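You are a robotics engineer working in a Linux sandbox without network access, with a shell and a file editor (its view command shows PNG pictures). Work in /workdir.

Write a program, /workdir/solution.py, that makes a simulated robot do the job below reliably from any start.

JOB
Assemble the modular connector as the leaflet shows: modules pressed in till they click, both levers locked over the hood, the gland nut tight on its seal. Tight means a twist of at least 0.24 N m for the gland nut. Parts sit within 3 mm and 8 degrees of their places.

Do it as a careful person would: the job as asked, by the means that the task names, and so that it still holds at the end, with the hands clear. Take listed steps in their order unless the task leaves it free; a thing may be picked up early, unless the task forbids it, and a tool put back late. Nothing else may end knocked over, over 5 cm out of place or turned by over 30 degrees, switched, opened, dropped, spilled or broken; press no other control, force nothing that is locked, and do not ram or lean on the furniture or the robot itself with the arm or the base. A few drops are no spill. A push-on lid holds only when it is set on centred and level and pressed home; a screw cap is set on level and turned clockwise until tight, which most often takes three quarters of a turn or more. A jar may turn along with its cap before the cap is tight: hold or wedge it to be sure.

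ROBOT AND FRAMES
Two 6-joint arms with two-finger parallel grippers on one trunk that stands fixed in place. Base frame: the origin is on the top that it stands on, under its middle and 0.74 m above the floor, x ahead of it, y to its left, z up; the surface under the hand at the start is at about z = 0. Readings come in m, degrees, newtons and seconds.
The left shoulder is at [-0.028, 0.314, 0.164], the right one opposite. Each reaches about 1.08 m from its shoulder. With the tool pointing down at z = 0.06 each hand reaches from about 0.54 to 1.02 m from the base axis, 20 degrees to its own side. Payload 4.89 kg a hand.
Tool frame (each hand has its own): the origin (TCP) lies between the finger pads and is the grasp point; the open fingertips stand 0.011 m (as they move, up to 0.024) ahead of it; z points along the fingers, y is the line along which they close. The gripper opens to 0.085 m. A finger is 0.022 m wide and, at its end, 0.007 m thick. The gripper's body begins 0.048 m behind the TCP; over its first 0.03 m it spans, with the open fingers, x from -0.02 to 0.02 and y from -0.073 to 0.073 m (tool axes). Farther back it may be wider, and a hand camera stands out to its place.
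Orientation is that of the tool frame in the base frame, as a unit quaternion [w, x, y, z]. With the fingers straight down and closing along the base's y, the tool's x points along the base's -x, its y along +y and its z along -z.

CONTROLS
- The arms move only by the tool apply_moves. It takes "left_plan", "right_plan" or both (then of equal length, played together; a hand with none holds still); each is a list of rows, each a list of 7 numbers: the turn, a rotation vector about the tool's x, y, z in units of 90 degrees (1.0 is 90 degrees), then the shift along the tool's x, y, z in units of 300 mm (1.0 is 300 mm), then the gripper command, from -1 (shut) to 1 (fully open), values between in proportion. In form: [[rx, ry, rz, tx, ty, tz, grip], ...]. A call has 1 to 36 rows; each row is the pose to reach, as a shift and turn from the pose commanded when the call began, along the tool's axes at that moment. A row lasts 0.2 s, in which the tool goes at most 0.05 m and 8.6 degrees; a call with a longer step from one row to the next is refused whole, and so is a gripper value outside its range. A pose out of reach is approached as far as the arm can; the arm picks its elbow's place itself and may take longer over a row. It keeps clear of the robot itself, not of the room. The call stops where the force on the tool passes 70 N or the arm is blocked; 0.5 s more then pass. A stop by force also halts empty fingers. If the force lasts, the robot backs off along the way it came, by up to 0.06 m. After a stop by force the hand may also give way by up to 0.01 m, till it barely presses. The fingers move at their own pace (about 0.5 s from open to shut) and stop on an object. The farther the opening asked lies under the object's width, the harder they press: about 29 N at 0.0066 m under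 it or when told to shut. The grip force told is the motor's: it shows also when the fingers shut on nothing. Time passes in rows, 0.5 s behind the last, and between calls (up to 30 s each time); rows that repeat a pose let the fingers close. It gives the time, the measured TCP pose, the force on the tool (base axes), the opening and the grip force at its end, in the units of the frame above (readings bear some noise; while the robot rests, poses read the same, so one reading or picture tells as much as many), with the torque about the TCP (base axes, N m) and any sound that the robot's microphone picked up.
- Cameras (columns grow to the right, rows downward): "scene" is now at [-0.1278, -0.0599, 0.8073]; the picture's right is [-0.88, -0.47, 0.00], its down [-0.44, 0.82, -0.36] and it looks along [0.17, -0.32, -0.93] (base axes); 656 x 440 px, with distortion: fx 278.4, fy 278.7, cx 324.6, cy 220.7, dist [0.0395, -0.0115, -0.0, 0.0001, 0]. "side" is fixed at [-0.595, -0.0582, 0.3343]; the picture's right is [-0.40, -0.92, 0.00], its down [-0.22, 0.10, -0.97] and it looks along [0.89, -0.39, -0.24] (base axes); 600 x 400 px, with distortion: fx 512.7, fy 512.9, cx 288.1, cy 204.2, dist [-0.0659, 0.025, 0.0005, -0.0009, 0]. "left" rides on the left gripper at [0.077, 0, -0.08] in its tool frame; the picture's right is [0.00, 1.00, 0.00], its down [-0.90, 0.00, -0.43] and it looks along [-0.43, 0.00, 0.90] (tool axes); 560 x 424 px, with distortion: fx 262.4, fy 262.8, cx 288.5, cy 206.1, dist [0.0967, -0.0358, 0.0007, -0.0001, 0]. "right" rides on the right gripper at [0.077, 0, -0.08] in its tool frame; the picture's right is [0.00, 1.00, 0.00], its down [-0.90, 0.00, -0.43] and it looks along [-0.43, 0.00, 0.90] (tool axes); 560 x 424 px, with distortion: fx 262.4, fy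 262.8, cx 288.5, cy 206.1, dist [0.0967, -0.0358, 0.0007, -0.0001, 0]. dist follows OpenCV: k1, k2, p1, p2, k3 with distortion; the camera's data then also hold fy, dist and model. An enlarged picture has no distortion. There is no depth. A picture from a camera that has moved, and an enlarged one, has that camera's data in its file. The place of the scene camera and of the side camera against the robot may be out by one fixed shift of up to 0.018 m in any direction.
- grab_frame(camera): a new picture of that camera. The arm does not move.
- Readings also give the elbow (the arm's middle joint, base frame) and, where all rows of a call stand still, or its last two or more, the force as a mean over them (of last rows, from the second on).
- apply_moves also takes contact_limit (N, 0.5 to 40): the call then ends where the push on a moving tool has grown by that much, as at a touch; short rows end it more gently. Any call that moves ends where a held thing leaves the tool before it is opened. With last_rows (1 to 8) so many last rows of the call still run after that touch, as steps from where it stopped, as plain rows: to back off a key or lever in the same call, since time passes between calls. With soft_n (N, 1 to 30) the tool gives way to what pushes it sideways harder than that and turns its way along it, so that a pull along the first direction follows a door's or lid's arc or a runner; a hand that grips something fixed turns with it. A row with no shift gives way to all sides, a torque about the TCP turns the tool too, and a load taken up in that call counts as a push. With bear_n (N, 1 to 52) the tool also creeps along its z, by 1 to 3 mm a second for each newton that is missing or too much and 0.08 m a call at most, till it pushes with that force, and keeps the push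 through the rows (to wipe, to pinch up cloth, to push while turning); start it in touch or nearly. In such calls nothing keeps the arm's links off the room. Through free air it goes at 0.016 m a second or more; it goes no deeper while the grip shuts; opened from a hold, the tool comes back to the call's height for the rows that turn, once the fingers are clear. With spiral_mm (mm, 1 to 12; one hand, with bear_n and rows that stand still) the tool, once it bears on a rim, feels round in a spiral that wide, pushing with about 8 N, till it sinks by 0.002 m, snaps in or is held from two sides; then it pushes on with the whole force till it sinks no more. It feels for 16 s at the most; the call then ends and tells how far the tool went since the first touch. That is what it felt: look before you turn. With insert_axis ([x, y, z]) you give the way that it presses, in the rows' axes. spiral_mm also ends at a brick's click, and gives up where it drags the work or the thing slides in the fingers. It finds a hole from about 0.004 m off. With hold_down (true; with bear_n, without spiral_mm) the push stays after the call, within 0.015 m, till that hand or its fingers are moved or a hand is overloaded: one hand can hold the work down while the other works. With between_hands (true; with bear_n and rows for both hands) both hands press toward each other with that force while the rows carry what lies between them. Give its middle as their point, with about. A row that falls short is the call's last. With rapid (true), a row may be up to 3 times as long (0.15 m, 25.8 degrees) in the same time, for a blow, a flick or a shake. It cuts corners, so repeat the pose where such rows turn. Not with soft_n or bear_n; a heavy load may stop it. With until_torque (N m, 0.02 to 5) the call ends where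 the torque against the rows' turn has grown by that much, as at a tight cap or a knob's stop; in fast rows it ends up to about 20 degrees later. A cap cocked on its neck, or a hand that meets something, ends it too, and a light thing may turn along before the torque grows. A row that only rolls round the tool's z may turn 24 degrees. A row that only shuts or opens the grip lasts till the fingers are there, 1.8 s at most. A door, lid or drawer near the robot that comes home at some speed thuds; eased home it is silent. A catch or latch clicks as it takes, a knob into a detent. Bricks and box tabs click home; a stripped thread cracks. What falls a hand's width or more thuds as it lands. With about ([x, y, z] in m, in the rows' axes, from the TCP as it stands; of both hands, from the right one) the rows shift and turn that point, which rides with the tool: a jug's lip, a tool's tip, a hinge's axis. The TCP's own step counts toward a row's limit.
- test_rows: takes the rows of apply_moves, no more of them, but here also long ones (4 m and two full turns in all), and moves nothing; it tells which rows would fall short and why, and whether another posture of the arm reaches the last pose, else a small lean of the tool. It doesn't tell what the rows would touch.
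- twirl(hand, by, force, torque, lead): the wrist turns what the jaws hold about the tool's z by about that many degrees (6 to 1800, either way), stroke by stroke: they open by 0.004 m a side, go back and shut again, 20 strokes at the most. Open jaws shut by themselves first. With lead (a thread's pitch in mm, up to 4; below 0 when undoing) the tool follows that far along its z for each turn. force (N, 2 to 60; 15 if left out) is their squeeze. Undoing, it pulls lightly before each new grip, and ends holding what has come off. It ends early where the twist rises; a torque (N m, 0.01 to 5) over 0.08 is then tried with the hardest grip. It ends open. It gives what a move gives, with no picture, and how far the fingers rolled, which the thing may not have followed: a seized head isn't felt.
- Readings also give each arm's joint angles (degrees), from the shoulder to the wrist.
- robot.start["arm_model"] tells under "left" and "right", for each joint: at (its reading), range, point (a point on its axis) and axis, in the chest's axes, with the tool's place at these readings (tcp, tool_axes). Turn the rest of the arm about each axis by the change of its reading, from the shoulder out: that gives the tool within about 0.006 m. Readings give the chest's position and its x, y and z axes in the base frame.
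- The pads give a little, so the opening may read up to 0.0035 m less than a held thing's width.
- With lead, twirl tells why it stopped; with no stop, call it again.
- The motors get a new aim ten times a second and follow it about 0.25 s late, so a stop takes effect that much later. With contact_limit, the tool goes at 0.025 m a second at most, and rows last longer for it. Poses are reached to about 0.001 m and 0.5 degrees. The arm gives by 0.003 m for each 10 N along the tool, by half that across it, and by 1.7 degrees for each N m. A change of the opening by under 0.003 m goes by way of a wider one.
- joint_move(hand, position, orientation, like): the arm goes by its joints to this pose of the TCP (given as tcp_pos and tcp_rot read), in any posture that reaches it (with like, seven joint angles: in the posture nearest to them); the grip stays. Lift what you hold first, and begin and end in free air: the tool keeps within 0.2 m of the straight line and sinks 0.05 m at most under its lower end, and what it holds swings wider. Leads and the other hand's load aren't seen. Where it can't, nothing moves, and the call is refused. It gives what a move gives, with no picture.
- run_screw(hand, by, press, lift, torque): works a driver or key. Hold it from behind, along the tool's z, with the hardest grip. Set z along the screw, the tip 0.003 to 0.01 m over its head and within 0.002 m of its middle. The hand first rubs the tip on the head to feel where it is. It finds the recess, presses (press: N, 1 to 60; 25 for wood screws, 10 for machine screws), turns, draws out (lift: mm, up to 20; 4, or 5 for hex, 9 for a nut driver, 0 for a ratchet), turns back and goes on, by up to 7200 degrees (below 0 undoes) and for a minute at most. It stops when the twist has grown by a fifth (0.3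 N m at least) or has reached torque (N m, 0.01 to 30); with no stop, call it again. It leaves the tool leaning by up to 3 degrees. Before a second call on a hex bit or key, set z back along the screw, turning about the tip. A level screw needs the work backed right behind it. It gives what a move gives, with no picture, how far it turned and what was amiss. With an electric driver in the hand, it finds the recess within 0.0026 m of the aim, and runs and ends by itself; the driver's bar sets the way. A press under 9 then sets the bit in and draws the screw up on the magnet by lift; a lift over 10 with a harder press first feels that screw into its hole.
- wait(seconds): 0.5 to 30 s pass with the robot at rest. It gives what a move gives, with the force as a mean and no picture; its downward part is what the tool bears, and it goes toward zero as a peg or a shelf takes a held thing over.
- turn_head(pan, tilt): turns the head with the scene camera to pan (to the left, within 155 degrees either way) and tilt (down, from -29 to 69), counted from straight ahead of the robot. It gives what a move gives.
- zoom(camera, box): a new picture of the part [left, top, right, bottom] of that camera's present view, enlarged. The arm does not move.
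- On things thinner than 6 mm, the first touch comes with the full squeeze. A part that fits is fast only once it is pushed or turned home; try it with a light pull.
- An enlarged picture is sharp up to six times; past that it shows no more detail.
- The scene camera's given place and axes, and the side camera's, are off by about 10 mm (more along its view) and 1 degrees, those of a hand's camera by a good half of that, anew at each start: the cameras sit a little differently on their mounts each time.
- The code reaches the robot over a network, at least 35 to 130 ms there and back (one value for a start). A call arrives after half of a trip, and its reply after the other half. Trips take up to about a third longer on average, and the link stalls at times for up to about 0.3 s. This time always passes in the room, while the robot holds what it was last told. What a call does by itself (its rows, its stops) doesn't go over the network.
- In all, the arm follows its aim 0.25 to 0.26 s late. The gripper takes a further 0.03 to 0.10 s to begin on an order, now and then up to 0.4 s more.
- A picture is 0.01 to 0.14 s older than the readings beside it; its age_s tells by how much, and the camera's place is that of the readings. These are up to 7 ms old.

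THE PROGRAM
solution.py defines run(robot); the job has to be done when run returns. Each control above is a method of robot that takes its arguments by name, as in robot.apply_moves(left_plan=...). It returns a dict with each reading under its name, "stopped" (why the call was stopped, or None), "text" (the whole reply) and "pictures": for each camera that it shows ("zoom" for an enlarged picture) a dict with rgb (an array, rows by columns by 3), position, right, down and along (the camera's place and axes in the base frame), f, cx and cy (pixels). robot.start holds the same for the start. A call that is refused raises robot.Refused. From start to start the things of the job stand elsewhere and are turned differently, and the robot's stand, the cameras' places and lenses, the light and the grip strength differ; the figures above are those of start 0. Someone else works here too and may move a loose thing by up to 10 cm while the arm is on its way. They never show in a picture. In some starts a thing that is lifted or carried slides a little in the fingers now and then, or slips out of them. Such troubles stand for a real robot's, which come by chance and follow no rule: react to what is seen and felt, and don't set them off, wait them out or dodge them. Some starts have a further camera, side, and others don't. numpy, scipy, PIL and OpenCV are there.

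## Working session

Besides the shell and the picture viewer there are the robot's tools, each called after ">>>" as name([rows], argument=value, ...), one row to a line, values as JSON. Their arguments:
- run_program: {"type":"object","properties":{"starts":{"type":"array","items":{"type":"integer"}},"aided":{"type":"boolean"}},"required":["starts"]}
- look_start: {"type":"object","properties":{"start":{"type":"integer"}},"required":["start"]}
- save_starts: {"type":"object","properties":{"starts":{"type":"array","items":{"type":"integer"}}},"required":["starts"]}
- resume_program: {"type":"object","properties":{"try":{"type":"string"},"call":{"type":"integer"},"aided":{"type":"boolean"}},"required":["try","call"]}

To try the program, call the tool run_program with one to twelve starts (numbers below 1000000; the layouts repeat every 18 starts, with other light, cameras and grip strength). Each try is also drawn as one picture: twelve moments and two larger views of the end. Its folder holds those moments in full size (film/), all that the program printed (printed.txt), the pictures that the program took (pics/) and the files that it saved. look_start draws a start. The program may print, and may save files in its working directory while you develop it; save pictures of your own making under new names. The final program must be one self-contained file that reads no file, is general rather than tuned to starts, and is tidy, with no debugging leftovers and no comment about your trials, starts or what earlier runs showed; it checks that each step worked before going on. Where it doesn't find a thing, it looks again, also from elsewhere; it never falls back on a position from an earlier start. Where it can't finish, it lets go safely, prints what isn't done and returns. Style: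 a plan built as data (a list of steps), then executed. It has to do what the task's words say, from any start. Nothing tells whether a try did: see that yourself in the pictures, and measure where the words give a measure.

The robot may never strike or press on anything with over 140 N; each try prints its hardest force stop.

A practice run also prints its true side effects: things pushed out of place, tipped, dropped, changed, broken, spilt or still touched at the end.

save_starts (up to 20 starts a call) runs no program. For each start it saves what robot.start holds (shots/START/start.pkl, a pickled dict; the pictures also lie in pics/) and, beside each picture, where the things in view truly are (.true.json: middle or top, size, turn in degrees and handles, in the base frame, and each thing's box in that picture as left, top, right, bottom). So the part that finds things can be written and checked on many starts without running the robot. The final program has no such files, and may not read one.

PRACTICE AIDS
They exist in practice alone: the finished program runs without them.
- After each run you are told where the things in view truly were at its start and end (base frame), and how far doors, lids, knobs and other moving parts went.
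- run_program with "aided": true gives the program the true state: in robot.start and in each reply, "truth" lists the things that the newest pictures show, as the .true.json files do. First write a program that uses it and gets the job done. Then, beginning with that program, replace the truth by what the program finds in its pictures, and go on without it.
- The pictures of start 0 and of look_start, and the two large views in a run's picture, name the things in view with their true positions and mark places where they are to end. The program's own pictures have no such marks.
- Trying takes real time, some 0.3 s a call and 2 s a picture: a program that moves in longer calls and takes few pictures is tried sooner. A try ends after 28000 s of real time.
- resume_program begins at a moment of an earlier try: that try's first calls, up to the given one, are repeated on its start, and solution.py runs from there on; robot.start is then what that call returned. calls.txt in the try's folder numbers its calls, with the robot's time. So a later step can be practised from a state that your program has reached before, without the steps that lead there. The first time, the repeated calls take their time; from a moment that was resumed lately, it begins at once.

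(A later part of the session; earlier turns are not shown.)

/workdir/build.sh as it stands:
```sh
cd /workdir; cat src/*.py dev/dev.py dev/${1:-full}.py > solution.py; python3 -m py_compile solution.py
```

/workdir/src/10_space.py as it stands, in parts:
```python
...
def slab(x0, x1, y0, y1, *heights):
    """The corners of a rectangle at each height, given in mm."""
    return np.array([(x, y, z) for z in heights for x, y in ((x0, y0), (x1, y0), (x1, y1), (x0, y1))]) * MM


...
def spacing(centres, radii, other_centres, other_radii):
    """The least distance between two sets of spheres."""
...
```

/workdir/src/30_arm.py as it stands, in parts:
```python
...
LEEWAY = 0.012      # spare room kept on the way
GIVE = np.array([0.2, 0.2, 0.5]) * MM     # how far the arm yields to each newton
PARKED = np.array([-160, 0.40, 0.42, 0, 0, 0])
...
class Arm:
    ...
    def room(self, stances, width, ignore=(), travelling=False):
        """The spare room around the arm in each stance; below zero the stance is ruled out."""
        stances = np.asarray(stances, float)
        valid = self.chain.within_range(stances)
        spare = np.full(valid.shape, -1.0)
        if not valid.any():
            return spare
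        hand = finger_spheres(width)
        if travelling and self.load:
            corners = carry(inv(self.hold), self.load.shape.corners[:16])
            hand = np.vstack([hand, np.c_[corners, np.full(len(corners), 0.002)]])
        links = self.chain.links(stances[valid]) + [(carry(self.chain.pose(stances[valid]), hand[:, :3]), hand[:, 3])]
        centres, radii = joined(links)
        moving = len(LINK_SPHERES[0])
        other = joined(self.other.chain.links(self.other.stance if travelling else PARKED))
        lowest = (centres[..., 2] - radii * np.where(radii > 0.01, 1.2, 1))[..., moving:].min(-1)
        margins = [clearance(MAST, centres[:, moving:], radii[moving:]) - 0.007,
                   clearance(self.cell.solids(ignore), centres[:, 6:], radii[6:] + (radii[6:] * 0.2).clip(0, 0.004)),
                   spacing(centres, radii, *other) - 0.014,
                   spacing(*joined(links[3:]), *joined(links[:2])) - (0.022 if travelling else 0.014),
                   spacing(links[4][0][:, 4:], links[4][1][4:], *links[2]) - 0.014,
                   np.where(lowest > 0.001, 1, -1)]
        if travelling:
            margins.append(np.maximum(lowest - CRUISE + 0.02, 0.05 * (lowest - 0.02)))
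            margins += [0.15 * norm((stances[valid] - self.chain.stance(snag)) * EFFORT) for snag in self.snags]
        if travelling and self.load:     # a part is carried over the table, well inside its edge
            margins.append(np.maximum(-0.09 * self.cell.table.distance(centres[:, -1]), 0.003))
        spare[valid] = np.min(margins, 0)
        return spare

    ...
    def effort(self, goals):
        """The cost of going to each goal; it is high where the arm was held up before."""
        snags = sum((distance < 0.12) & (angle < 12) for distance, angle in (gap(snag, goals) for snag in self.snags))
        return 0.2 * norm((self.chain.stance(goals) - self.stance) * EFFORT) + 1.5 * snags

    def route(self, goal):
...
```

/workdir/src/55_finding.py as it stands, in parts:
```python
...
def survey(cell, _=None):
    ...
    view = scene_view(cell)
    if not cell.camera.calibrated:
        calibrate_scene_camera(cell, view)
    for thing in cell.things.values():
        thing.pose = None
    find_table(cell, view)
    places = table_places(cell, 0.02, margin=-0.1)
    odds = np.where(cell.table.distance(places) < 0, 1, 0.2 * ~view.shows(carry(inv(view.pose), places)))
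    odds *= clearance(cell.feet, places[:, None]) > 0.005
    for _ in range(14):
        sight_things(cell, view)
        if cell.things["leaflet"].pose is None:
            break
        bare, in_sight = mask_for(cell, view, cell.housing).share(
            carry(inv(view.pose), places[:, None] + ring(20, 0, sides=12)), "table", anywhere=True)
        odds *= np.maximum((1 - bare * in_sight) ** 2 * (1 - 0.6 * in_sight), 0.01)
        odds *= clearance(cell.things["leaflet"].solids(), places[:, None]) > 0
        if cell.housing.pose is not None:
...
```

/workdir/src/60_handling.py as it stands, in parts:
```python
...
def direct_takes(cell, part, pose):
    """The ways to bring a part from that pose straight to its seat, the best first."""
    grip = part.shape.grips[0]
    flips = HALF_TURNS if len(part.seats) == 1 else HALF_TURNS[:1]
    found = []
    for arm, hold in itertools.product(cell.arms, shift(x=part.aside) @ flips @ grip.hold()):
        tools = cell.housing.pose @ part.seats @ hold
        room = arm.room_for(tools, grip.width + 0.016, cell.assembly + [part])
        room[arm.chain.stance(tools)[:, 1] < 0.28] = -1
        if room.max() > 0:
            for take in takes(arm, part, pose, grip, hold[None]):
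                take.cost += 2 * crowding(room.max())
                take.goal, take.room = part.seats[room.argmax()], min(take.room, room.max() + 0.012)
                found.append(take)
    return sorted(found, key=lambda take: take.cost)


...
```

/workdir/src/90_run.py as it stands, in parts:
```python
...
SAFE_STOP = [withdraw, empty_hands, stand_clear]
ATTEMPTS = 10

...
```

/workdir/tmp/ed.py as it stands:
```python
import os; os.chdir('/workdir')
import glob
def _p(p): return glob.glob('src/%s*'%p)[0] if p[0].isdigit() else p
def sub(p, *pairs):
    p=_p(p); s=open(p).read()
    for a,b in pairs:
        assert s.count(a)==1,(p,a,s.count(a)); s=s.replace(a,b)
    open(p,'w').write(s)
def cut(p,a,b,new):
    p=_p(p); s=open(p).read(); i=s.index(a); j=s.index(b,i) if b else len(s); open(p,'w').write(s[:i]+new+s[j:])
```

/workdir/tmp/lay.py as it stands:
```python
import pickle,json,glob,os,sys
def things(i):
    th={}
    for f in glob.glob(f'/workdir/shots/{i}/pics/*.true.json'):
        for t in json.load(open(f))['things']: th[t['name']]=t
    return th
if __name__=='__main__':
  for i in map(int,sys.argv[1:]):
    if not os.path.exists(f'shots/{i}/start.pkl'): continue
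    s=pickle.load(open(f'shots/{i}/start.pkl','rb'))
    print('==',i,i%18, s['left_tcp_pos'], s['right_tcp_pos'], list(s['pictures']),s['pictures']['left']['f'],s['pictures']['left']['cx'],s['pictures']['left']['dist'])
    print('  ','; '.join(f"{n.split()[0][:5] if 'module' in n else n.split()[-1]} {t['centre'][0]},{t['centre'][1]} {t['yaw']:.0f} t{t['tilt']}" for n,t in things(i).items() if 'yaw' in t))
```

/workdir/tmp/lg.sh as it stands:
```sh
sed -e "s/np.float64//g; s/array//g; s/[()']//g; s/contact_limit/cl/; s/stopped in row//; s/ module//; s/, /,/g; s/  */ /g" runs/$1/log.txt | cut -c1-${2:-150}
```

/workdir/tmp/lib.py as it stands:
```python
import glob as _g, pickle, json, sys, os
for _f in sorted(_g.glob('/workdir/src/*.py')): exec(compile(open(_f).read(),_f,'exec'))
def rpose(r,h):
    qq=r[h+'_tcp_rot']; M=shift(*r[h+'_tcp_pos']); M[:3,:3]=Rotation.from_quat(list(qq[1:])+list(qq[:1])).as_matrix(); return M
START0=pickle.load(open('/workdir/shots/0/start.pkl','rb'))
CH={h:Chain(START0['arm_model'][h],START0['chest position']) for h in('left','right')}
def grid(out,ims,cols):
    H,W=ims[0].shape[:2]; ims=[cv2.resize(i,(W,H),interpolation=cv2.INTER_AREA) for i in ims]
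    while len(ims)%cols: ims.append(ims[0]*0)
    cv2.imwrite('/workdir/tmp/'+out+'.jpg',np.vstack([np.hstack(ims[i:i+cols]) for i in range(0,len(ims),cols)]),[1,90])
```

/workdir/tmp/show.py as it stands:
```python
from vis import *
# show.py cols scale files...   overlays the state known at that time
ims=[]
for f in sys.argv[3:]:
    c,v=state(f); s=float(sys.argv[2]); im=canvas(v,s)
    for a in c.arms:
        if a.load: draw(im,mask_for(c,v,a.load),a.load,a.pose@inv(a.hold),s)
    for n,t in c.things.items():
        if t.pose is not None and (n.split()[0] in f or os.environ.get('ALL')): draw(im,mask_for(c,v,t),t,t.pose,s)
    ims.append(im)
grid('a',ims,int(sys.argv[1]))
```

View /workdir/tmp/a.jpg

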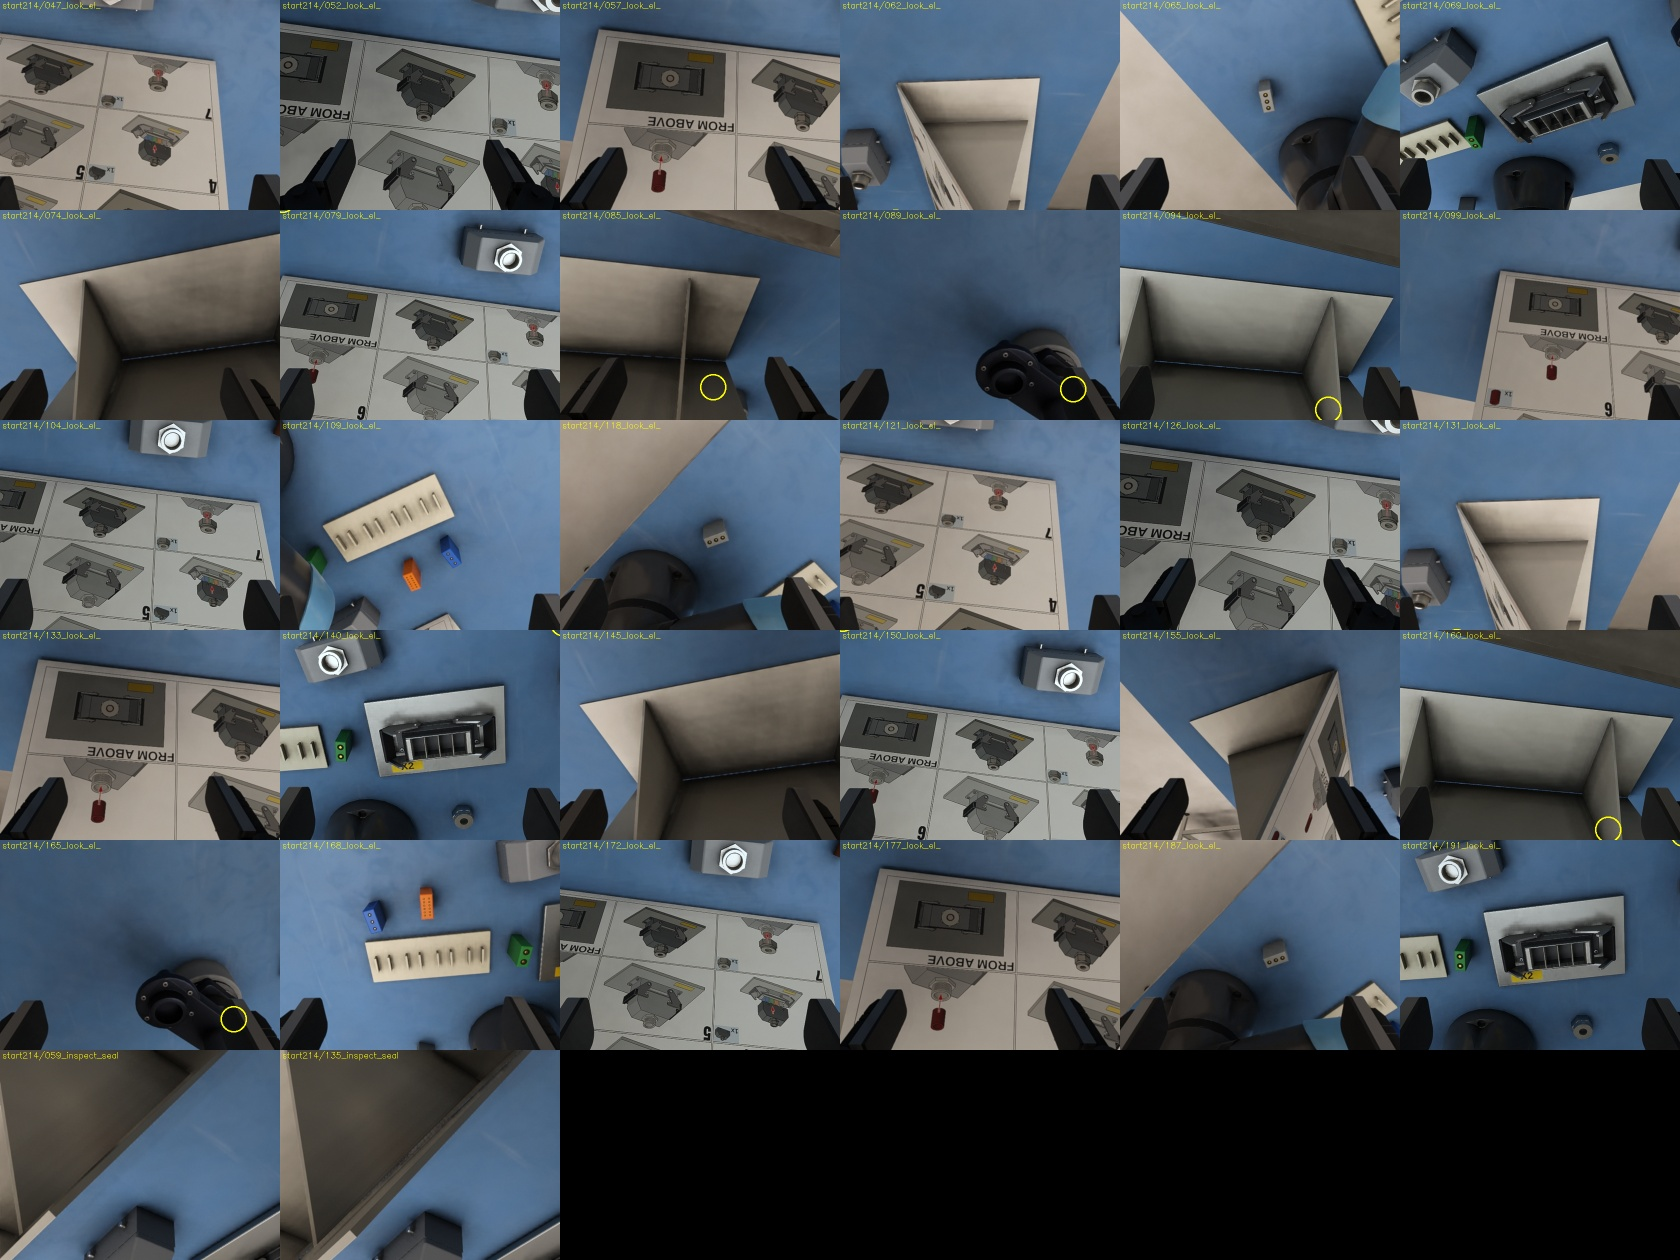

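```bash
cd /workdir; bash tmp/lg.sh 034_start219 125 | grep -A90 "blue upright" | grep -v "^ want" | head -100; cat tmp/mock.py
```

```text
done: blue upright and within reach
 inspect 84 hood [0.83] at [59.2 149.6 37.1] tilt 0 yaw 133
 pick 86 hood left tilt 0 room 0.031 w 0.043 open 0.067
 confirm 89 hood [-0.1 -0.1] 0.90 at [59.2 149.5 37.1] tilt 0 yaw 133
 # 91 l {cl: 6} [0.059,0.1498,0.0441] F [0.3,0.0,-0.2] M [0.01,0.03,-0.02] w 0.0669 0.1 
 shut 92 0.043 [-0.7 1.9 1.7]
 # 93 l {} [0.059,0.1495,0.1288] F [0.0,-0.7,0.8] M [0.01,-0.01,0.03] w 0.0 27.2 12 left hand: the held thing 
setback: the hood slipped out of the fingers
 inspect 107 hood [0.9,0.84] at [98.7 200.0 22.8] tilt 101 yaw 140
 pick 109 hood right tilt 11 room 0.006 w 0.0246 open 0.049
 confirm 113 hood [-0.0 -0.4] 0.78 at [98.8 199.6 22.8] tilt 101 yaw 139
 # 115 r {cl: 6} [0.1239,0.229,0.0358] F [0.1,0.0,-0.7] M [0.01,-0.01,0.04] w 0.0492 0.0 
 shut 116 0.0245 [ 0.3 -0.2 3.8]
 load 119 hood True [-0.4 0.6 0.4] lean 0.0 at [187.3 -201.0 107.4] tilt 101 yaw -120
 # 121 r {cl: 3} [0.2152,-0.2192,0.036] F [0.1,0.2,-1.8] M [-0.07,-0.07,0.01] w 0.0245 33.8 12 right hand: the force on 
 inspect 129 hood [0.86,0.88] at [182.0 -199.9 22.8] tilt 101 yaw 60
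 pick 129 hood right tilt 41 room 0.043 w 0.0246 open 0.049
 confirm 131 hood [-0.0 0.6] 0.66 at [182.0 -199.2 22.8] tilt 101 yaw 60
 # 133 r {cl: 6} [0.2248,-0.2245,0.0283] F [-0.2,1.0,0.1] M [0.01,0.01,0.01] w 0.0485 0.0 
 shut 134 0.0243 [-0.6 0. 0.4]
 # 136 r {} [0.1971,-0.1636,0.1827] F [0.6,-0.9,-0.1] M [-0.03,0.0,0.02] w 0.0001 27.3 9 right hand: the held thing thud
setback: the hood slipped out of the fingers
 inspect 149 hood [0.55,0.89] at [237.5 -209.6 36.3] tilt 139 yaw 60
 pick 152 hood right tilt 1 room 0.043 w 0.043 open 0.067
 confirm 155 hood [-0.3 -0.3] 0.74 at [237.2 -210.0 36.3] tilt 139 yaw 60
 # 157 r {cl: 6} [0.2392,-0.2073,0.058] F [-0.2,-0.5,-0.4] M [-0.02,0.01,-0.02] w 0.0675 0.1 
 shut 158 0.0555 [-0.7 -0.2 0.2]
 HELD 160 the fingers did not w 0.0667 stance [21.7 24.9 13.5 0.8 -0.6 -38.3] [21.7,-19.4,0.0,151.8,131.6,90.6,-38.3]
setback: the right arm was held up: the fingers did not close squarely on the hood
 inspect 174 hood [0.56,0.94] at [237.1 -209.1 35.5] tilt 139 yaw 60
 pick 174 hood left tilt 11 room 0.018 w 0.043 open 0.067
 confirm 178 hood [0.8 -0.1] 0.91 at [238.0 -209.2 35.5] tilt 139 yaw 60
 # 180 l {cl: 6} [0.2414,-0.2037,0.0563] F [-0.4,-0.1,0.5] M [-0.03,0.02,0.0] w 0.067 0.0 
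 shut 181 0.0429 [ 0.3 1. -0.5]
 load 185 hood True [0.8 -0.6 -0.2] lean -0.0 at [179.0 -192.8 114.8] tilt 139 yaw -45
 # 187 l {cl: 3} [0.1769,-0.1932,0.0564] F [-0.9,0.0,-3.0] M [-0.01,0.02,-0.03] w 0.0429 33.7 12 left hand: the force on t 
 inspect 193 hood [0.89,0.93] at [182.0 -197.7 36.3] tilt 139 yaw 135
 pick 193 hood left tilt 49 room 0.011 w 0.043 open 0.067
 confirm 195 hood [0.8 -1.6] 0.80 at [183.0 -199.1 36.3] tilt 139 yaw 135
 # 197 l {cl: 6} [0.1865,-0.2027,0.0521] F [-0.3,-0.1,-1.1] M [-0.01,-0.01,0.0] w 0.0672 0.1 
 shut 198 0.045 [-0.9 -1.2 0.2]
 HELD 199 the fingers did not w 0.0669 stance [61.4 78.3 4.7 47.9 12.5 -168.9] [61.4,54.3,0.0,54.7,61.0,77.4,-168.8]
setback: the left arm was held up: the fingers did not close squarely on the hood
 inspect 214 hood [0.97,0.94] at [181.9 -197.6 36.3] tilt 139 yaw 135
 pick 217 hood right tilt 59 room 0.002 w 0.043 open 0.054
 HELD 218 it fell short w 0.0538 stance [-21.8 27.7 10.3 54.1 22.1 14.6] [-21.9,-13.5,0.0,139.3,71.6,67.9,14.5]
setback: the right arm was held up: it fell short
 inspect 229 hood [0.96,0.93] at [182.0 -197.8 36.3] tilt 139 yaw 135
 pick 232 hood right tilt 49 room 0.001 w 0.043 open 0.054
 HELD 234 it fell short w 0.0538 stance [-17.8 25.5 13.4 43.9 22.1 -155.8] [-17.8,-22.2,0.0,141.1,75.0,67.9,-155.8]
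setback: the right arm was held up: it fell short
 inspect 247 hood [0.95,0.94] at [181.9 -198.0 36.3] tilt 139 yaw 135
 pick 247 hood left tilt 49 room 0.011 w 0.043 open 0.067
 confirm 249 hood [0.7 -0.9] 0.76 at [182.8 -198.8 36.3] tilt 139 yaw 135
 # 251 l {cl: 6} [0.186,-0.2021,0.0517] F [-0.6,-0.2,0.2] M [-0.03,-0.02,0.0] w 0.0669 0.1 
 shut 252 0.0462 [-1. -0.3 0.7]
 HELD 254 the fingers did not w 0.0668 stance [61.5 78.1 4.7 47.4 12.4 -169.0] [61.5,53.9,0.0,55.3,61.8,77.5,-169.0]
setback: the left arm was held up: the fingers did not close squarely on the hood
 inspect 269 hood [0.96,0.94] at [181.8 -197.9 36.3] tilt 139 yaw 135
 pick 272 hood right tilt 59 room 0.001 w 0.043 open 0.054
 HELD 274 it fell short w 0.0538 stance [-20.8 27.5 10.4 54.6 22.4 -161.7] [-20.8,-14.0,0.0,139.4,70.9,67.7,-161.7]
setback: the right arm was held up: it fell short
 inspect 287 hood [0.56,0.92] at [181.4 -198.7 36.3] tilt 139 yaw 135
 inspect 291 hood [0.91,0.93] at [181.7 -197.8 36.3] tilt 139 yaw 135
 pick 294 hood right tilt 59 room 0.002 w 0.043 open 0.054
 HELD 295 it fell short w 0.0538 stance [-19.1 27.4 8.5 55.1 22.9 15.0] [-19.1,-11.7,0.0,141.2,74.4,67.1,15.0]
setback: the right arm was held up: it fell short
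 inspect 306 hood [0.96,0.94] at [181.9 -198.0 36.3] tilt 139 yaw 135
 pick 306 hood left tilt 49 room 0.011 w 0.043 open 0.067
 confirm 308 hood [0.7 -1.3] 0.77 at [182.7 -199.1 36.3] tilt 139 yaw 136
 # 310 l {cl: 6} [0.1869,-0.2031,0.0531] F [0.0,0.1,-0.3] M [-0.06,-0.03,-0.02] w 0.0674 0.0 
 shut 311 0.0443 [-0.8 -0.5 -0.3]
 load 315 hood True [0.4 -0.3 0.7] lean 0.0 at [-139.3 -210.5 135.7] tilt 25 yaw -0
 # 317 l {cl: 3} [-0.162,-0.2099,0.0528] F [0.4,-1.2,-0.5] M [0.01,0.03,0.02] w 0.0443 33.3 12 left hand: the force on t 
 inspect 326 hood [0.86] at [-161.8 -210.7 37.0] tilt 0 yaw -180
done: hood upright and within reach
done: seal upright and within reach
done: nut upright and within reach
 inspect 328 grey [0.92] at [151.2 -46.1 21.0] tilt 0 yaw 30
 pick 328 grey right tilt 0 room 0.025 w 0.03 open 0.054
 confirm 330 grey [0.5 -0.0] 0.91 at [151.7 -46.1 21.0] tilt 0 yaw 29
 # 332 r {cl: 6} [0.1546,-0.0444,0.0521] F [1.1,0.0,-0.1] M [-0.02,-0.04,0.02] w 0.054 0.0 
 shut 333 0.03 [ 0.6 -0.1 0. ]
 load 336 grey True [-0.3 0.3 1.0] lean 0.0 at [222.2 327.5 103.8] tilt 0 yaw -133
 confirm 337 housing [0.4 1.3] 0.96 at [203.9 308.1 27.0] tilt 0 yaw -133
 # 339 r {cl: 5} [0.2197,0.3244,0.1024] F [-0.2,0.4,-0.8] M [0.01,-0.02,-0.01] w 0.03 34.0 
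 # 340 r {bear_n: 5} [0.22,0.3249,0.0891] F [-0.1,-0.5,3.1] M [0.02,0.03,0.01] w 0.03 33.8 
import lib,time
from lib import *
import lay
NAMES={'connector housing':'housing','connector hood':'hood','gland seal':'seal','gland nut':'nut','grey power module':'grey module','orange signal module':'orange module','green data module':'green module','blue air module':'blue module','leaflet':'leaflet','module board':'board'}
def layout(i):
    th={}
    for k in sorted(map(int,os.listdir('/workdir/shots')),reverse=True):
        if k%18==i: th.update(lay.things(k))
    out={}
    for n,t in th.items():
        if n not in NAMES: continue
        P=shift(*t['centre'][:2],t['foot_top_z'][0])@turn(Z,t['yaw'])
        if t['tilt']>45: P=shift(*t['centre'])@turn(Z,t['yaw'])@(turn(Y,90) if t['centre'][2]<0.01 else turn(X,90))@shift(z=-0.021)
        out[NAMES[n]]=P
    out.setdefault('leaflet',shift(-0.166,-0.05)@turn(Z,89)); out.setdefault('board',out['housing']@shift(-0.3 if i in(0,7,9) else -0.22,-0.05 if i in(0,7,9) else 0)); out.setdefault('seal',shift(0.1,0.05))
    return out
class Mock:
    class Refused(Exception): pass
    def __init__(s,i,truth=None):
        s.start=pickle.load(open(f'/workdir/shots/{i if i!=13 else 31}/start.pkl','rb')); s.truth=truth or layout(i); s.i=i
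        s.T={h:rpose(s.start,h) for h in CH}; s.w={h:0.085 for h in CH}; s.t=0; s.calls=0; s.held=None; s.picks=[]; s.turned=0
    def reply(s,stopped=None):
        r={'stopped':stopped,'t':s.t,'text':''}
        for h,T in s.T.items():
            q=Rotation.from_matrix(T[:3,:3]).as_quat(); r.update({h+'_tcp_pos':T[:3,3].tolist(),h+'_tcp_rot':[q[3],*q[:3]],h+'_grip_width':s.w[h],h+'_contact_force':[0,0,0],h+'_moment':[0,0,0.4]})
        return r
    def test_rows(s,**k): return {'text':'every row is in reach'}
    def wait(s,**k): return s.reply()
    def apply_moves(s,left_plan=None,right_plan=None,**k):
        h='left' if left_plan else 'right'; rows=np.array(left_plan or right_plan); assert 1<=len(rows)<=36
        P=np.concatenate([s.T[h][None],s.T[h]@nudge(np.c_[rows[:,3:6]*300,rows[:,:3]*90])]); d,a=gap(P[:-1],P[1:])
        assert d.max()<=0.05 and (a.max()<=8.6 or a.max()<=24 and abs(rows[:,[0,1,3,4,5]]).max()<1e-6),(d.max(),a.max())
        s.T[h]=P[-1]; s.t+=0.2*len(rows)+0.7; s.calls+=1; w=(rows[-1,6]+1)*0.0425; st=None
        if k.get('contact_limit')==7: s.T[h]=blend(P[-2],P[-1],-0.5); st='force'
        if 'bear_n' in k and 'until_torque' not in k:
            if s.held: s.T[h]=shift(z=s.cell.things[s.held[1]].seats[0][2,3]-(s.T[h]@s.held[2])[2,3])@s.T[h]
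            else: s.T[h][2,3]=0.0896 if s.T[h][2,3]<0.12 else 0.1493
        if 'until_torque' in k:
            s.turned+=a.sum(); st='torque' if s.turned>1100 else None
        if s.held and s.held[0]==h:
            s.truth[s.held[1]]=s.T[h]@s.held[2]
            if w>0.001:
                n=s.held[1]; L=s.cell.things[n].shape.laid(s.truth[n])
                if gap(L,s.truth[n])[0]<0.008: s.truth[n]=L
                s.held=None; s.w[h]=w
        else:
            if w<0.001 and s.w[h]>0.001:
                tip=carry(s.T[h],np.array([[x,0,z] for x in(-0.01,0,0.01) for z in (0.021,0.012)]))
                for n,t in s.cell.things.items():
                    if t.shape.grips and (t.fitted is None or n=='nut') and clearance([b.at(s.truth[n]) for b in t.shape.solids],tip)<0.0:
                        rel=inv(s.T[h])@s.truth[n]; s.held=(h,n,rel); w=np.ptp(carry(rel,t.shape.corners if n=='nut' else next(b for b in t.shape.solids[::-1 if n=='hood' and rel[2,3]>0.075 else 1] if b.at(s.truth[n]).distance(tip).min()<0).corners)[:,1]); s.picks.append(f'{h[0]}:{n.split()[0]}@{180-tilt_of(s.T[h]):.0f}' if t.fitted is None else '.')
            s.w[h]=w
        return s.reply(st)
def survey(cell,_=None):
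    cell.robot.cell=cell
    for arm in cell.arms:
        if arm.pose[2,3]<0.34: arm.glide(shift(z=0.34-arm.pose[2,3])@arm.aim)
    for arm in cell.arms: arm.park()
    for n,t in cell.things.items(): t.pose=cell.robot.truth[n]; t.doubt=0.004; t.whereabouts=t.centre
    cell.table=solid(TABLES[cell.robot.i])
TABLES=pickle.load(open('/workdir/tmp/tables.pkl','rb'))
for _i in (14,16): TABLES[_i]=TABLES[min([k for k in TABLES if k not in (14,16)],key=lambda k:gap(layout(k)['leaflet'],layout(_i)['leaflet'])[0])]
def inspect(cell,part,*a): part.pose=cell.robot.truth[part.name]; part.doubt=0.001; part.whereabouts=part.centre
class V:
    pose=shift()
    def share(s,*a): return 1,1
lib.PLAN[0]=('found',survey,None); lib.RECOVERY[2]=lib.survey=survey; lib.ATTEMPTS=1
lib.inspect=inspect; lib.confirm=lib.glance=lambda *a:None; lib.check_load=lambda *a:True; lib.check_seated=lambda c,arm,*a:arm.rise(); lib.hand_view=lib.mask_for=lambda *a:V()
OUT=[]; lib.print=lambda *a:OUT.append(a)
if __name__=='__main__':
  for i in map(int,sys.argv[1:]):
    m=Mock(i); t=time.time(); OUT.clear(); run(m)
    print(i,[str(a[1]) for a in OUT if a[0]=='setback:'],f'cpu {time.time()-t:.0f} sim {m.t:.0f} calls {m.calls}',' '.join(m.picks),flush=True)
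```

```bash
cd /workdir/tmp; cat hs.py; ls ../runs/03*/held*.pkl ../runs/02[3-9]*/held*.pkl; cat all.sh; cat fz.py
```

```text
from vis import *
for f in sorted(glob.glob('/workdir/runs/%s_*/held*.pkl'%sys.argv[1])):
    P,n,name,R=pickle.load(open(f,'rb')); c=newcell(); c.readings.update(R); a=c.arms[name=='right']
    k=gap(a.pose,P[:n])[0].argmin(); print(f[14:],name,'row',k,'of',n,R['stopped'],[l for l in R['text'].split('\n') if not l.startswith(('t:','left_','right_','chest','head','truth'))])
    for st in [a.stance,*a.chain.stance(P[k:k+3])]:
        L=a.chain.links(st); h=finger_spheres(a.width); L.append((carry(a.chain.pose(st),h[:,:3]),h[:,3])); O=joined(a.other.chain.links(a.other.stance))
        print('   mast',[round(clearance(MAST,*l)*1e3) for l in L[1:]],'other %.0f'%(spacing(*joined(L),*O)*1e3),'self',[round(spacing(*L[i],*L[j])*1e3) for i in(3,4,5) for j in (0,1)],round(spacing(L[4][0][4:],L[4][1][4:],*L[2])*1e3))
../runs/024_start9/held151.pkl
../runs/024_start9/held17.pkl
../runs/024_start9/held189.pkl
../runs/024_start9/held32.pkl
../runs/033_start203/held251.pkl
../runs/034_start219/held218.pkl
../runs/034_start219/held234.pkl
../runs/034_start219/held274.pkl
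../runs/034_start219/held295.pkl
../runs/034_start221/held252.pkl
../runs/034_start221/held270.pkl
../runs/034_start221/held288.pkl
../runs/034_start221/held306.pkl
../runs/034_start221/held324.pkl
../runs/034_start221/held342.pkl
../runs/034_start221/held360.pkl
OMP_NUM_THREADS=1 timeout 550 python3 mock.py $(seq 0 8) > m1.txt 2>&1 & OMP_NUM_THREADS=1 timeout 550 python3 mock.py $(seq 9 17) > m2.txt 2>&1; wait; cat m1.txt m2.txt
from mock import *
import collections
def one(seed):
    d=np.random.default_rng(seed); i=int(d.integers(18)); T=layout(i); name=['green module','hood','seal','nut'][seed%4]
    m=Mock(i,T); c=Cell(m); survey(c); p=c.things[name]; sh=p.shape
    order=MODULES+['hood','seal','nut']
    for n in order: prepare(c,n)
    tk=[t for t in direct_takes(c,p,p.pose)][0]; tk.arm.other.park(); tk.arm.park(); m.picks.clear(); p.pose=T[name]
    for n in order[:order.index(name)]:
        t=c.things[n]; t.fitted=t.seats[0]; T[n]=t.pose=c.housing.pose@t.fitted
    for t in c.things.values(): t.doubt=0.001 if t in c.assembly else 0.004
    rests=list(sh.rests)+([END_FOR_END] if sh is MODULE else []); k=int(d.integers(1,len(rests)))
    while True:
        xy=c.housing.centre[:2]+(p.centre[:2]-c.housing.centre[:2])*d.random()+d.normal(0,0.07,2)
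        P=shift(*xy)@turn(Z,d.uniform(0,360))@sh.laid(rests[k]@shift(*-sh.centre))
        pts=carry(P,np.vstack([sh.corners,sh.edges.points,sh.centre])); cl=clearance(c.solids([p])+c.feet,pts)
        if cl>0 and c.table.distance(pts).max()<0: break
    T[name]=p.pose=P; t=time.time()
    try: bring_in_reach(c,p); r='ok'
    except Setback as e: r=str(e)
    near=min([(clearance(o.solids(),pts),o.name) for o in c.things.values() if o is not p]+[(clearance(c.feet,pts),'feet')])
    print(seed,i,name[:5],k,'%s %.0f'%(near[1][:5],near[0]*1e3),r,' '.join(m.picks),'%.0fs'%(time.time()-t),flush=True)
    return c,p
if __name__=='__main__':
    for s in map(int,sys.argv[1:]): one(s)
```

```bash
cd /workdir/tmp; python3 hs.py 034 | cut -c1-330 | head -30; ALL=1 python3 show.py 3 1 /workdir/runs/034_start221/250_pick_nut.png /workdir/runs/034_start221/248_inspect_nut.png /workdir/runs/034_start219/195_pick_hood.png; ls ../runs/034_start221/pics | head; ls ../runs/034_start219/film; sed -n 116,181p ../src/20_things.py
```

```text
034_start219/held218.pkl right row 30 of 35 None ["right hand out of reach, approached as far as the arm can: row 32 (row 32: the arm would meet the robot's body; short by 0.014 m and 2.0 degrees)", "right joints allow a turn about the tool's z of: [160.0, -190.0]"]
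   mast [50, 50, 50, 50, 50] other 518 self [166, 155, 67, 67, 17, 53] 145
   mast [50, 50, 50, 50, 50] other 517 self [167, 156, 68, 67, 18, 54] 145
   mast [50, 50, 50, 50, 50] other 521 self [163, 153, 65, 65, 16, 51] 146
   mast [50, 50, 50, 50, 50] other 523 self [161, 152, 64, 64, 16, 50] 146
034_start219/held234.pkl right row 16 of 21 None ["right hand out of reach, approached as far as the arm can: row 18 (row 18: the arm would meet the robot's body; short by 0.01 m and 3.0 degrees)", "right joints allow a turn about the tool's z of: [170.0, -20.0]"]
   mast [50, 50, 50, 50, 50] other 521 self [152, 145, 67, 84, 17, 53] 146
   mast [50, 50, 50, 50, 50] other 520 self [154, 147, 69, 86, 19, 53] 146
   mast [50, 50, 50, 50, 50] other 526 self [150, 144, 65, 82, 16, 53] 147
   mast [50, 50, 50, 50, 50] other 530 self [148, 143, 63, 80, 15, 52] 147
034_start219/held274.pkl right row 17 of 22 None ["right hand out of reach, approached as far as the arm can: row 19 (row 19: the arm would meet the robot's body; short by 0.01 m and 3.0 degrees)", "right joints allow a turn about the tool's z of: [330.0, -10.0]"]
   mast [50, 50, 50, 50, 50] other 518 self [165, 155, 69, 82, 14, 48] 145
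   mast [50, 50, 50, 50, 50] other 518 self [167, 156, 71, 84, 16, 50] 145
   mast [50, 50, 50, 50, 50] other 522 self [164, 154, 68, 80, 15, 49] 145
   mast [50, 50, 50, 50, 50] other 523 self [162, 153, 66, 78, 15, 49] 146
034_start219/held295.pkl right row 31 of 35 None ["right hand out of reach, approached as far as the arm can: row 32 (row 32: the arm would meet the robot's body; short by 0.003 m and 1.0 degrees)", "right joints allow a turn about the tool's z of: [0.0, -130.0]"]
   mast [50, 50, 50, 50, 50] other 524 self [154, 145, 58, 61, 19, 57] 147
   mast [50, 50, 50, 50, 50] other 523 self [153, 144, 56, 60, 17, 55] 147
   mast [50, 50, 50, 50, 50] other 525 self [151, 143, 55, 58, 16, 54] 147
   mast [50, 50, 50, 50, 50] other 526 self [150, 142, 55, 58, 15, 54] 147
034_start221/held252.pkl right row 4 of 9 None ["right hand out of reach, approached as far as the arm can: row 6 (row 6: the arm would meet the robot's body; short by 0.01 m and 0.0 degrees)", "right joints allow a turn about the tool's z of: [80.0, 0.0]"]
   mast [49, 50, 50, 50, 50] other 20 self [472, 267, 542, 364, 569, 464] 138
   mast [49, 50, 50, 50, 50] other 21 self [474, 267, 543, 365, 569, 464] 138
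   mast [45, 50, 50, 50, 50] other 18 self [471, 267, 541, 363, 570, 465] 138
   mast [43, 50, 50, 50, 50] other 17 self [471, 267, 541, 363, 570, 466] 138
034_start221/held270.pkl right row 4 of 9 None ["right hand out of reach, approached as far as the arm can: row 6 (row 6: the arm would meet the robot's body; short by 0.01 m and 0.0 degrees)", "right joints allow a turn about the tool's z of: [80.0, 0.0]"]
   mast [49, 50, 50, 50, 50] other 19 self [473, 267, 543, 364, 570, 464] 137
   mast [49, 50, 50, 50, 50] other 21 self [474, 267, 543, 365, 569, 464] 138
   mast [45, 50, 50, 50, 50] other 18 self [471, 267, 541, 363, 570, 465] 138
   mast [43, 50, 50, 50, 50] other 17 self [471, 267, 541, 363, 570, 466] 138
000_left.json
000_left.png
000_right.json
000_right.png
000_scene.json
000_scene.png
000_side.json
000_side.png
010_zoom.json
010_zoom.png
00_0s.png
01_48s.png
02_96s.png
03_141s.png
04_213s.png
05_321s.png
06_535s.png
07_763s.png
08_1000s.png
09_1171s.png
10_1370s.png
11_1532s.png
            "green": (4.4, [0], [-7, 7]), "blue": (2.1, [0], [-9, 0, 9])}
CLOSE_UPS = {colour + " module": replace(MODULE, marks=[ring(radius, 42.2, sides=12) + (x * MM, y * MM, 0)
                                                        for x in xs for y in ys])
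             for colour, (radius, xs, ys) in CONTACTS.items()}
HOOD = Shape(
    solids=[solid(slab(-47.4, 47.4, -21.5, 21.5, 0, 34.5), slab(-33.6, 33.6, -19.5, 19.5, 56)),
            solid(ring(17, 56, 60.5, sides=6)), solid(ring(12.4, 60.5, 74.1))],
    marks=[ring(9.2, 74.1)],
    clutter=[solid(slab(x - 3, x + 3, -27.5, 27.5, 7, 13)) for x in (-29, 29)],
    twins=HALF_TURNS, rests=(shift(), turn(X, 101), turn(Y, 25), turn(Y, 139)),
    grips=(Grip(0, 0.043, 0.030, 0.008), Grip(90, 0.0246, 0.067, 0.005)))
SEAL = Shape(
    solids=[solid(ring(8, 0, 21))],
    marks=[ring(4.9, 21), ring(4.9, 0)[::-1]],
    twins=np.concatenate([end @ turn(Z, np.arange(0, 360, 15)) for end in (shift(), shift(z=0.021) @ DOWN)]),
    rests=TUMBLES[:2],
    grips=(Grip(0, 0.016, 0.014, 0.002), Grip(0, 0.021, 0.0105, roll=90)))
SIXTHS = turn(Z, np.arange(0, 360, 60))
NUT_FACES = [(shift(z=0.0226), 11), (DOWN, 12), *[(flat, 5) for flat in SIXTHS @ shift(0.015, 0, 0.007) @ turn(Y, 90)]]
NUT = Shape(
    solids=[solid(ring(17.3, 0, 14, sides=6)), solid(ring(14.6, 14, 22.6))],
    marks=[ring(6.4, 22.6), ring(12.5, 0)[::-1]],
    core=np.vstack([carry(face, ring(radius, 0, sides=12)) for face, radius in NUT_FACES]),
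    mirrors=np.repeat([face[:3, 2] for face, _ in NUT_FACES], 12, 0),
    twins=SIXTHS, rests=(shift(), turn(Y, 90), turn(Y, 180)),
    grips=(Grip(90, 0.030, 0.009, 0.005), Grip(0, 0.034, 0.008, 0.004), Grip(0, 0.0226, 0.0113, roll=90)))


@dataclass(eq=False)
class Thing:
    name: str
    shape: Shape
    colour: str
    seats: np.ndarray = None    # its possible poses in the housing's frame
    rim: float = 0.0            # how high over its seat it begins to go in
    slack: float = 0.0          # how high over its seat it may stand when it is in but not pushed home
    aside: float = 0.0          # how far off its middle it is held, to spare its neighbour
    pose: np.ndarray = None
    doubt: float = 0.0          # how far the pose may be out
    fitted: np.ndarray = None   # its pose in the housing's frame, once it is in
    whereabouts: np.ndarray = None

    @property
    def centre(self):
        return carry(self.pose, self.shape.centre[None])[0]

    @property
    def close_up(self):
        """The thing as it looks from near by, where a module shows its contacts."""
        return replace(self, shape=CLOSE_UPS.get(self.name, self.shape))

    def solids(self):
        return [body.at(self.pose, self.doubt) for body in self.shape.solids + self.shape.clutter]


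def things_of_the_job():
    """The slots a to d run from the labelled end of the housing, as the leaflet shows."""
    slots = {"grey": -0.027, "orange": -0.009, "green": 0.009, "blue": 0.027}
    modules = [Thing(colour + " module", MODULE, colour, shift(x, 0, 0.024)[None], 0.023, 0.019, aside=0.004)
               for colour, x in slots.items()]
    all_round = turn(Z, np.arange(0, 360, 30))
    things = [Thing("leaflet", LEAFLET, "grey"), Thing("housing", HOUSING, "grey"), Thing("board", BOARD, "grey"),
              Thing("hood", HOOD, "grey", shift(z=0.040)[None], 0.026, 0.0055), *modules[::-1],
              Thing("seal", SEAL, "red", shift(z=0.101) @ all_round, 0.013, 0.009),
              Thing("nut", NUT, "grey", shift(z=0.107) @ all_round, 0.015, 0.0055)]
    return {thing.name: thing for thing in things}
```

View /workdir/tmp/a.jpg

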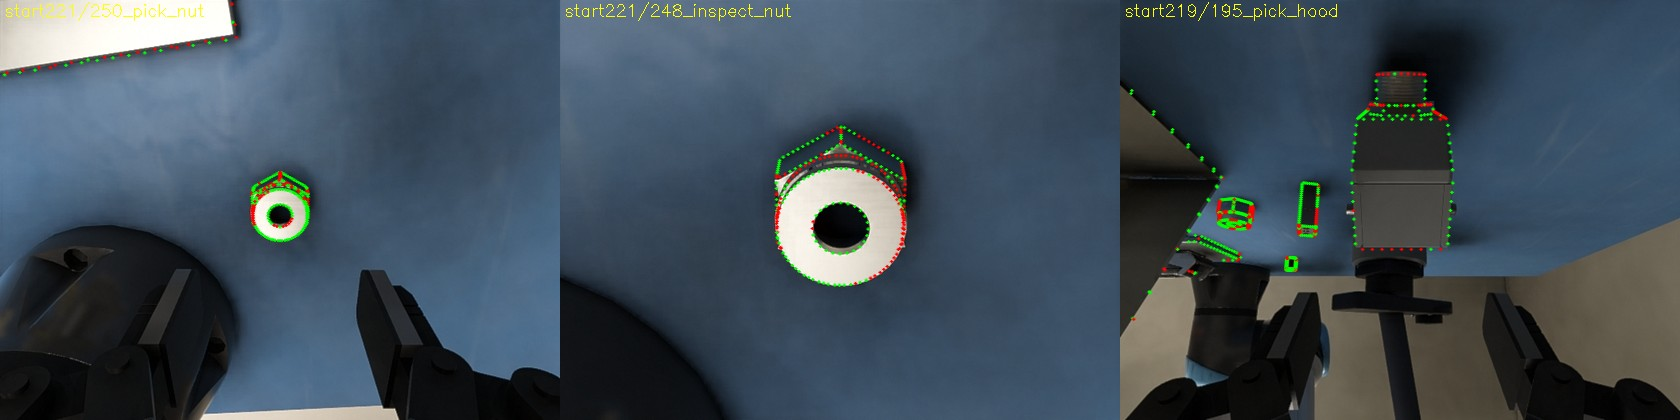

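```bash
cd /workdir/tmp; cat > e.py <<'EOF'
from ed import *
sub('30',("spacing(centres, radii, *other) - 0.014,","spacing(centres, radii, *other) - SHYNESS,"),
("- (0.022 if travelling else 0.014),","- SHYNESS,"),
("GIVE = np","SHYNESS = 0.021     # the robot stops by itself when it comes nearer than this to its own body\nGIVE = np"),
("+ 1.5 * snags\n","+ 1.5 * snags ** 2\n"))
sub('60',("    return sorted(found, key=lambda take: take.cost)\n","    return sorted((take for take in found if take.cost < 6), key=lambda take: take.cost)\n"))
sub('20',("slab(x - 3, x + 3, -27.5, 27.5, 7, 13)","slab(x - 4.5, x + 4.5, -27.5, 27.5, 5.5, 14.5)"))
sub('55',('''places[:, None]) > 0
        if cell.housing''','''places[:, None]) > 0.003
        if cell.housing'''),("for _ in range(14):","for _ in range(25):"))
sub('90',("ATTEMPTS = 10","ATTEMPTS = 14"))
EOF
python3 e.py; cd ..; bash build.sh; cd tmp; cp m1.txt m1_old.txt; cp m2.txt m2_old.txt; bash all.sh; echo; cat m1_old.txt m2_old.txt
```

```text
0 [] cpu 8 sim 536 calls 192 r:orange@10 r:green@10 r:seal@10 l:grey@0 l:orange@0 l:green@0 l:blue@0 l:hood@0 l:seal@0 l:nut@0 . . . .
1 [] cpu 5 sim 482 calls 176 l:grey@30 r:blue@40 r:grey@0 r:orange@0 r:green@0 r:blue@0 r:hood@0 r:seal@0 r:nut@0 . . . .
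2 [] cpu 3 sim 443 calls 166 l:nut@20 r:grey@0 r:orange@0 r:green@0 r:blue@0 r:hood@0 r:seal@0 r:nut@0 . . . .
3 [] cpu 6 sim 543 calls 203 l:grey@0 l:orange@0 l:hood@0 r:grey@0 r:orange@0 r:green@0 r:blue@0 r:hood@0 r:seal@0 r:nut@0 . . . . . .
4 [] cpu 7 sim 621 calls 212 l:orange@0 l:green@10 l:hood@0 l:seal@30 r:grey@0 r:orange@0 r:green@0 r:blue@0 r:hood@0 r:seal@0 r:nut@0 . . . .
5 [] cpu 8 sim 551 calls 199 l:grey@0 l:orange@30 l:blue@0 l:nut@30 r:grey@0 r:orange@0 r:green@0 r:blue@0 r:hood@0 r:seal@0 r:nut@0 . . . .
6 [] cpu 14 sim 532 calls 182 r:blue@20 l:grey@0 l:orange@0 r:green@0 l:blue@0 r:hood@0 l:seal@0 r:nut@0 . . . .
7 [] cpu 8 sim 614 calls 217 r:grey@0 r:orange@0 r:hood@10 r:seal@0 l:grey@0 l:orange@0 l:green@0 l:blue@0 l:hood@0 l:seal@0 l:nut@0 . . . . . .
8 [] cpu 7 sim 465 calls 173 l:hood@10 l:grey@0 l:orange@0 l:green@0 l:blue@0 l:hood@0 r:seal@0 l:nut@0 . . . .
9 [] cpu 25 sim 738 calls 239 r:orange@10 l:green@20 r:green@50 r:blue@10 r:hood@10 r:nut@30 l:grey@0 l:orange@0 l:green@0 l:blue@0 l:hood@0 l:seal@0 l:nut@0 . . . .
10 [] cpu 8 sim 575 calls 216 l:grey@10 l:orange@0 l:green@0 l:seal@0 r:grey@0 r:orange@0 r:green@0 r:blue@0 r:hood@0 r:seal@0 r:nut@0 . . . . . .
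11 [] cpu 10 sim 573 calls 203 l:grey@0 l:orange@30 l:green@40 l:blue@20 r:grey@0 r:orange@0 r:green@0 r:blue@0 r:hood@0 r:seal@0 r:nut@0 . . . .
12 [] cpu 9 sim 499 calls 175 l:orange@30 r:grey@0 l:orange@0 l:green@0 l:blue@0 r:hood@0 l:seal@0 l:nut@0 . . . .
13 [] cpu 12 sim 639 calls 216 l:orange@30 l:green@0 l:blue@0 l:seal@0 l:nut@0 r:grey@0 r:orange@0 r:green@0 r:blue@0 r:hood@0 r:seal@0 r:nut@0 . . . .
14 [] cpu 4 sim 527 calls 191 l:grey@20 l:orange@10 l:nut@10 r:grey@0 r:orange@0 r:green@0 r:blue@0 r:hood@0 r:seal@0 r:nut@0 . . . .
15 [] cpu 14 sim 492 calls 181 l:green@0 l:blue@30 r:grey@0 r:orange@0 r:green@0 r:blue@0 r:hood@0 r:seal@0 r:nut@0 . . . .
16 [] cpu 5 sim 526 calls 185 l:grey@20 l:seal@30 r:grey@0 r:orange@0 r:green@0 r:blue@0 r:hood@0 r:seal@0 r:nut@0 . . . .
17 [] cpu 9 sim 481 calls 168 l:grey@0 l:orange@0 l:green@0 l:blue@0 r:hood@0 r:seal@0 l:nut@0 . . . .

0 [-42. -19.] ok [] cpu 10 ['SLIDE28'] 16
1 [-45.  14.] ok [] cpu 7 ['SLIDE22'] 15
2 [-29.  28.] ok [] cpu 4 ['SLIDE30'] 13
3 [-20.  42.] ok [] cpu 7 ['SLIDE50'] 16
4 [-52. -52.] ok [] cpu 9 ['SLIDE36'] 16
5 [-48.  46.] ok [] cpu 7 ['SLIDE22'] 16
6 [ 33. -26.] ok [] cpu 16 ['SLIDE45'] 13
7 [-43.  15.] ok [] cpu 9 ['SLIDE22'] 17
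8 [ 63. -20.] ok [] cpu 5 [] 12
9 [37. 23.] ok ['the right arm has no free way'] cpu 43 [] 17
10 [-58. -75.] ok [] cpu 11 ['SLIDE50'] 17
11 [-19.  42.] ok [] cpu 12 ['SLIDE22'] 18
12 [-46.   9.] ok [] cpu 15 ['SLIDE42'] 13
13 [-66.  40.] ok [] cpu 12 ['SLIDE36'] 18
15 [-5. 54.] ok [] cpu 19 ['SLIDE86'] 14
16 [-47. -15.] ok [] cpu 7 ['SLIDE42'] 14
17 [-40.  22.] ok [] cpu 8 ['SLIDE28'] 12
```

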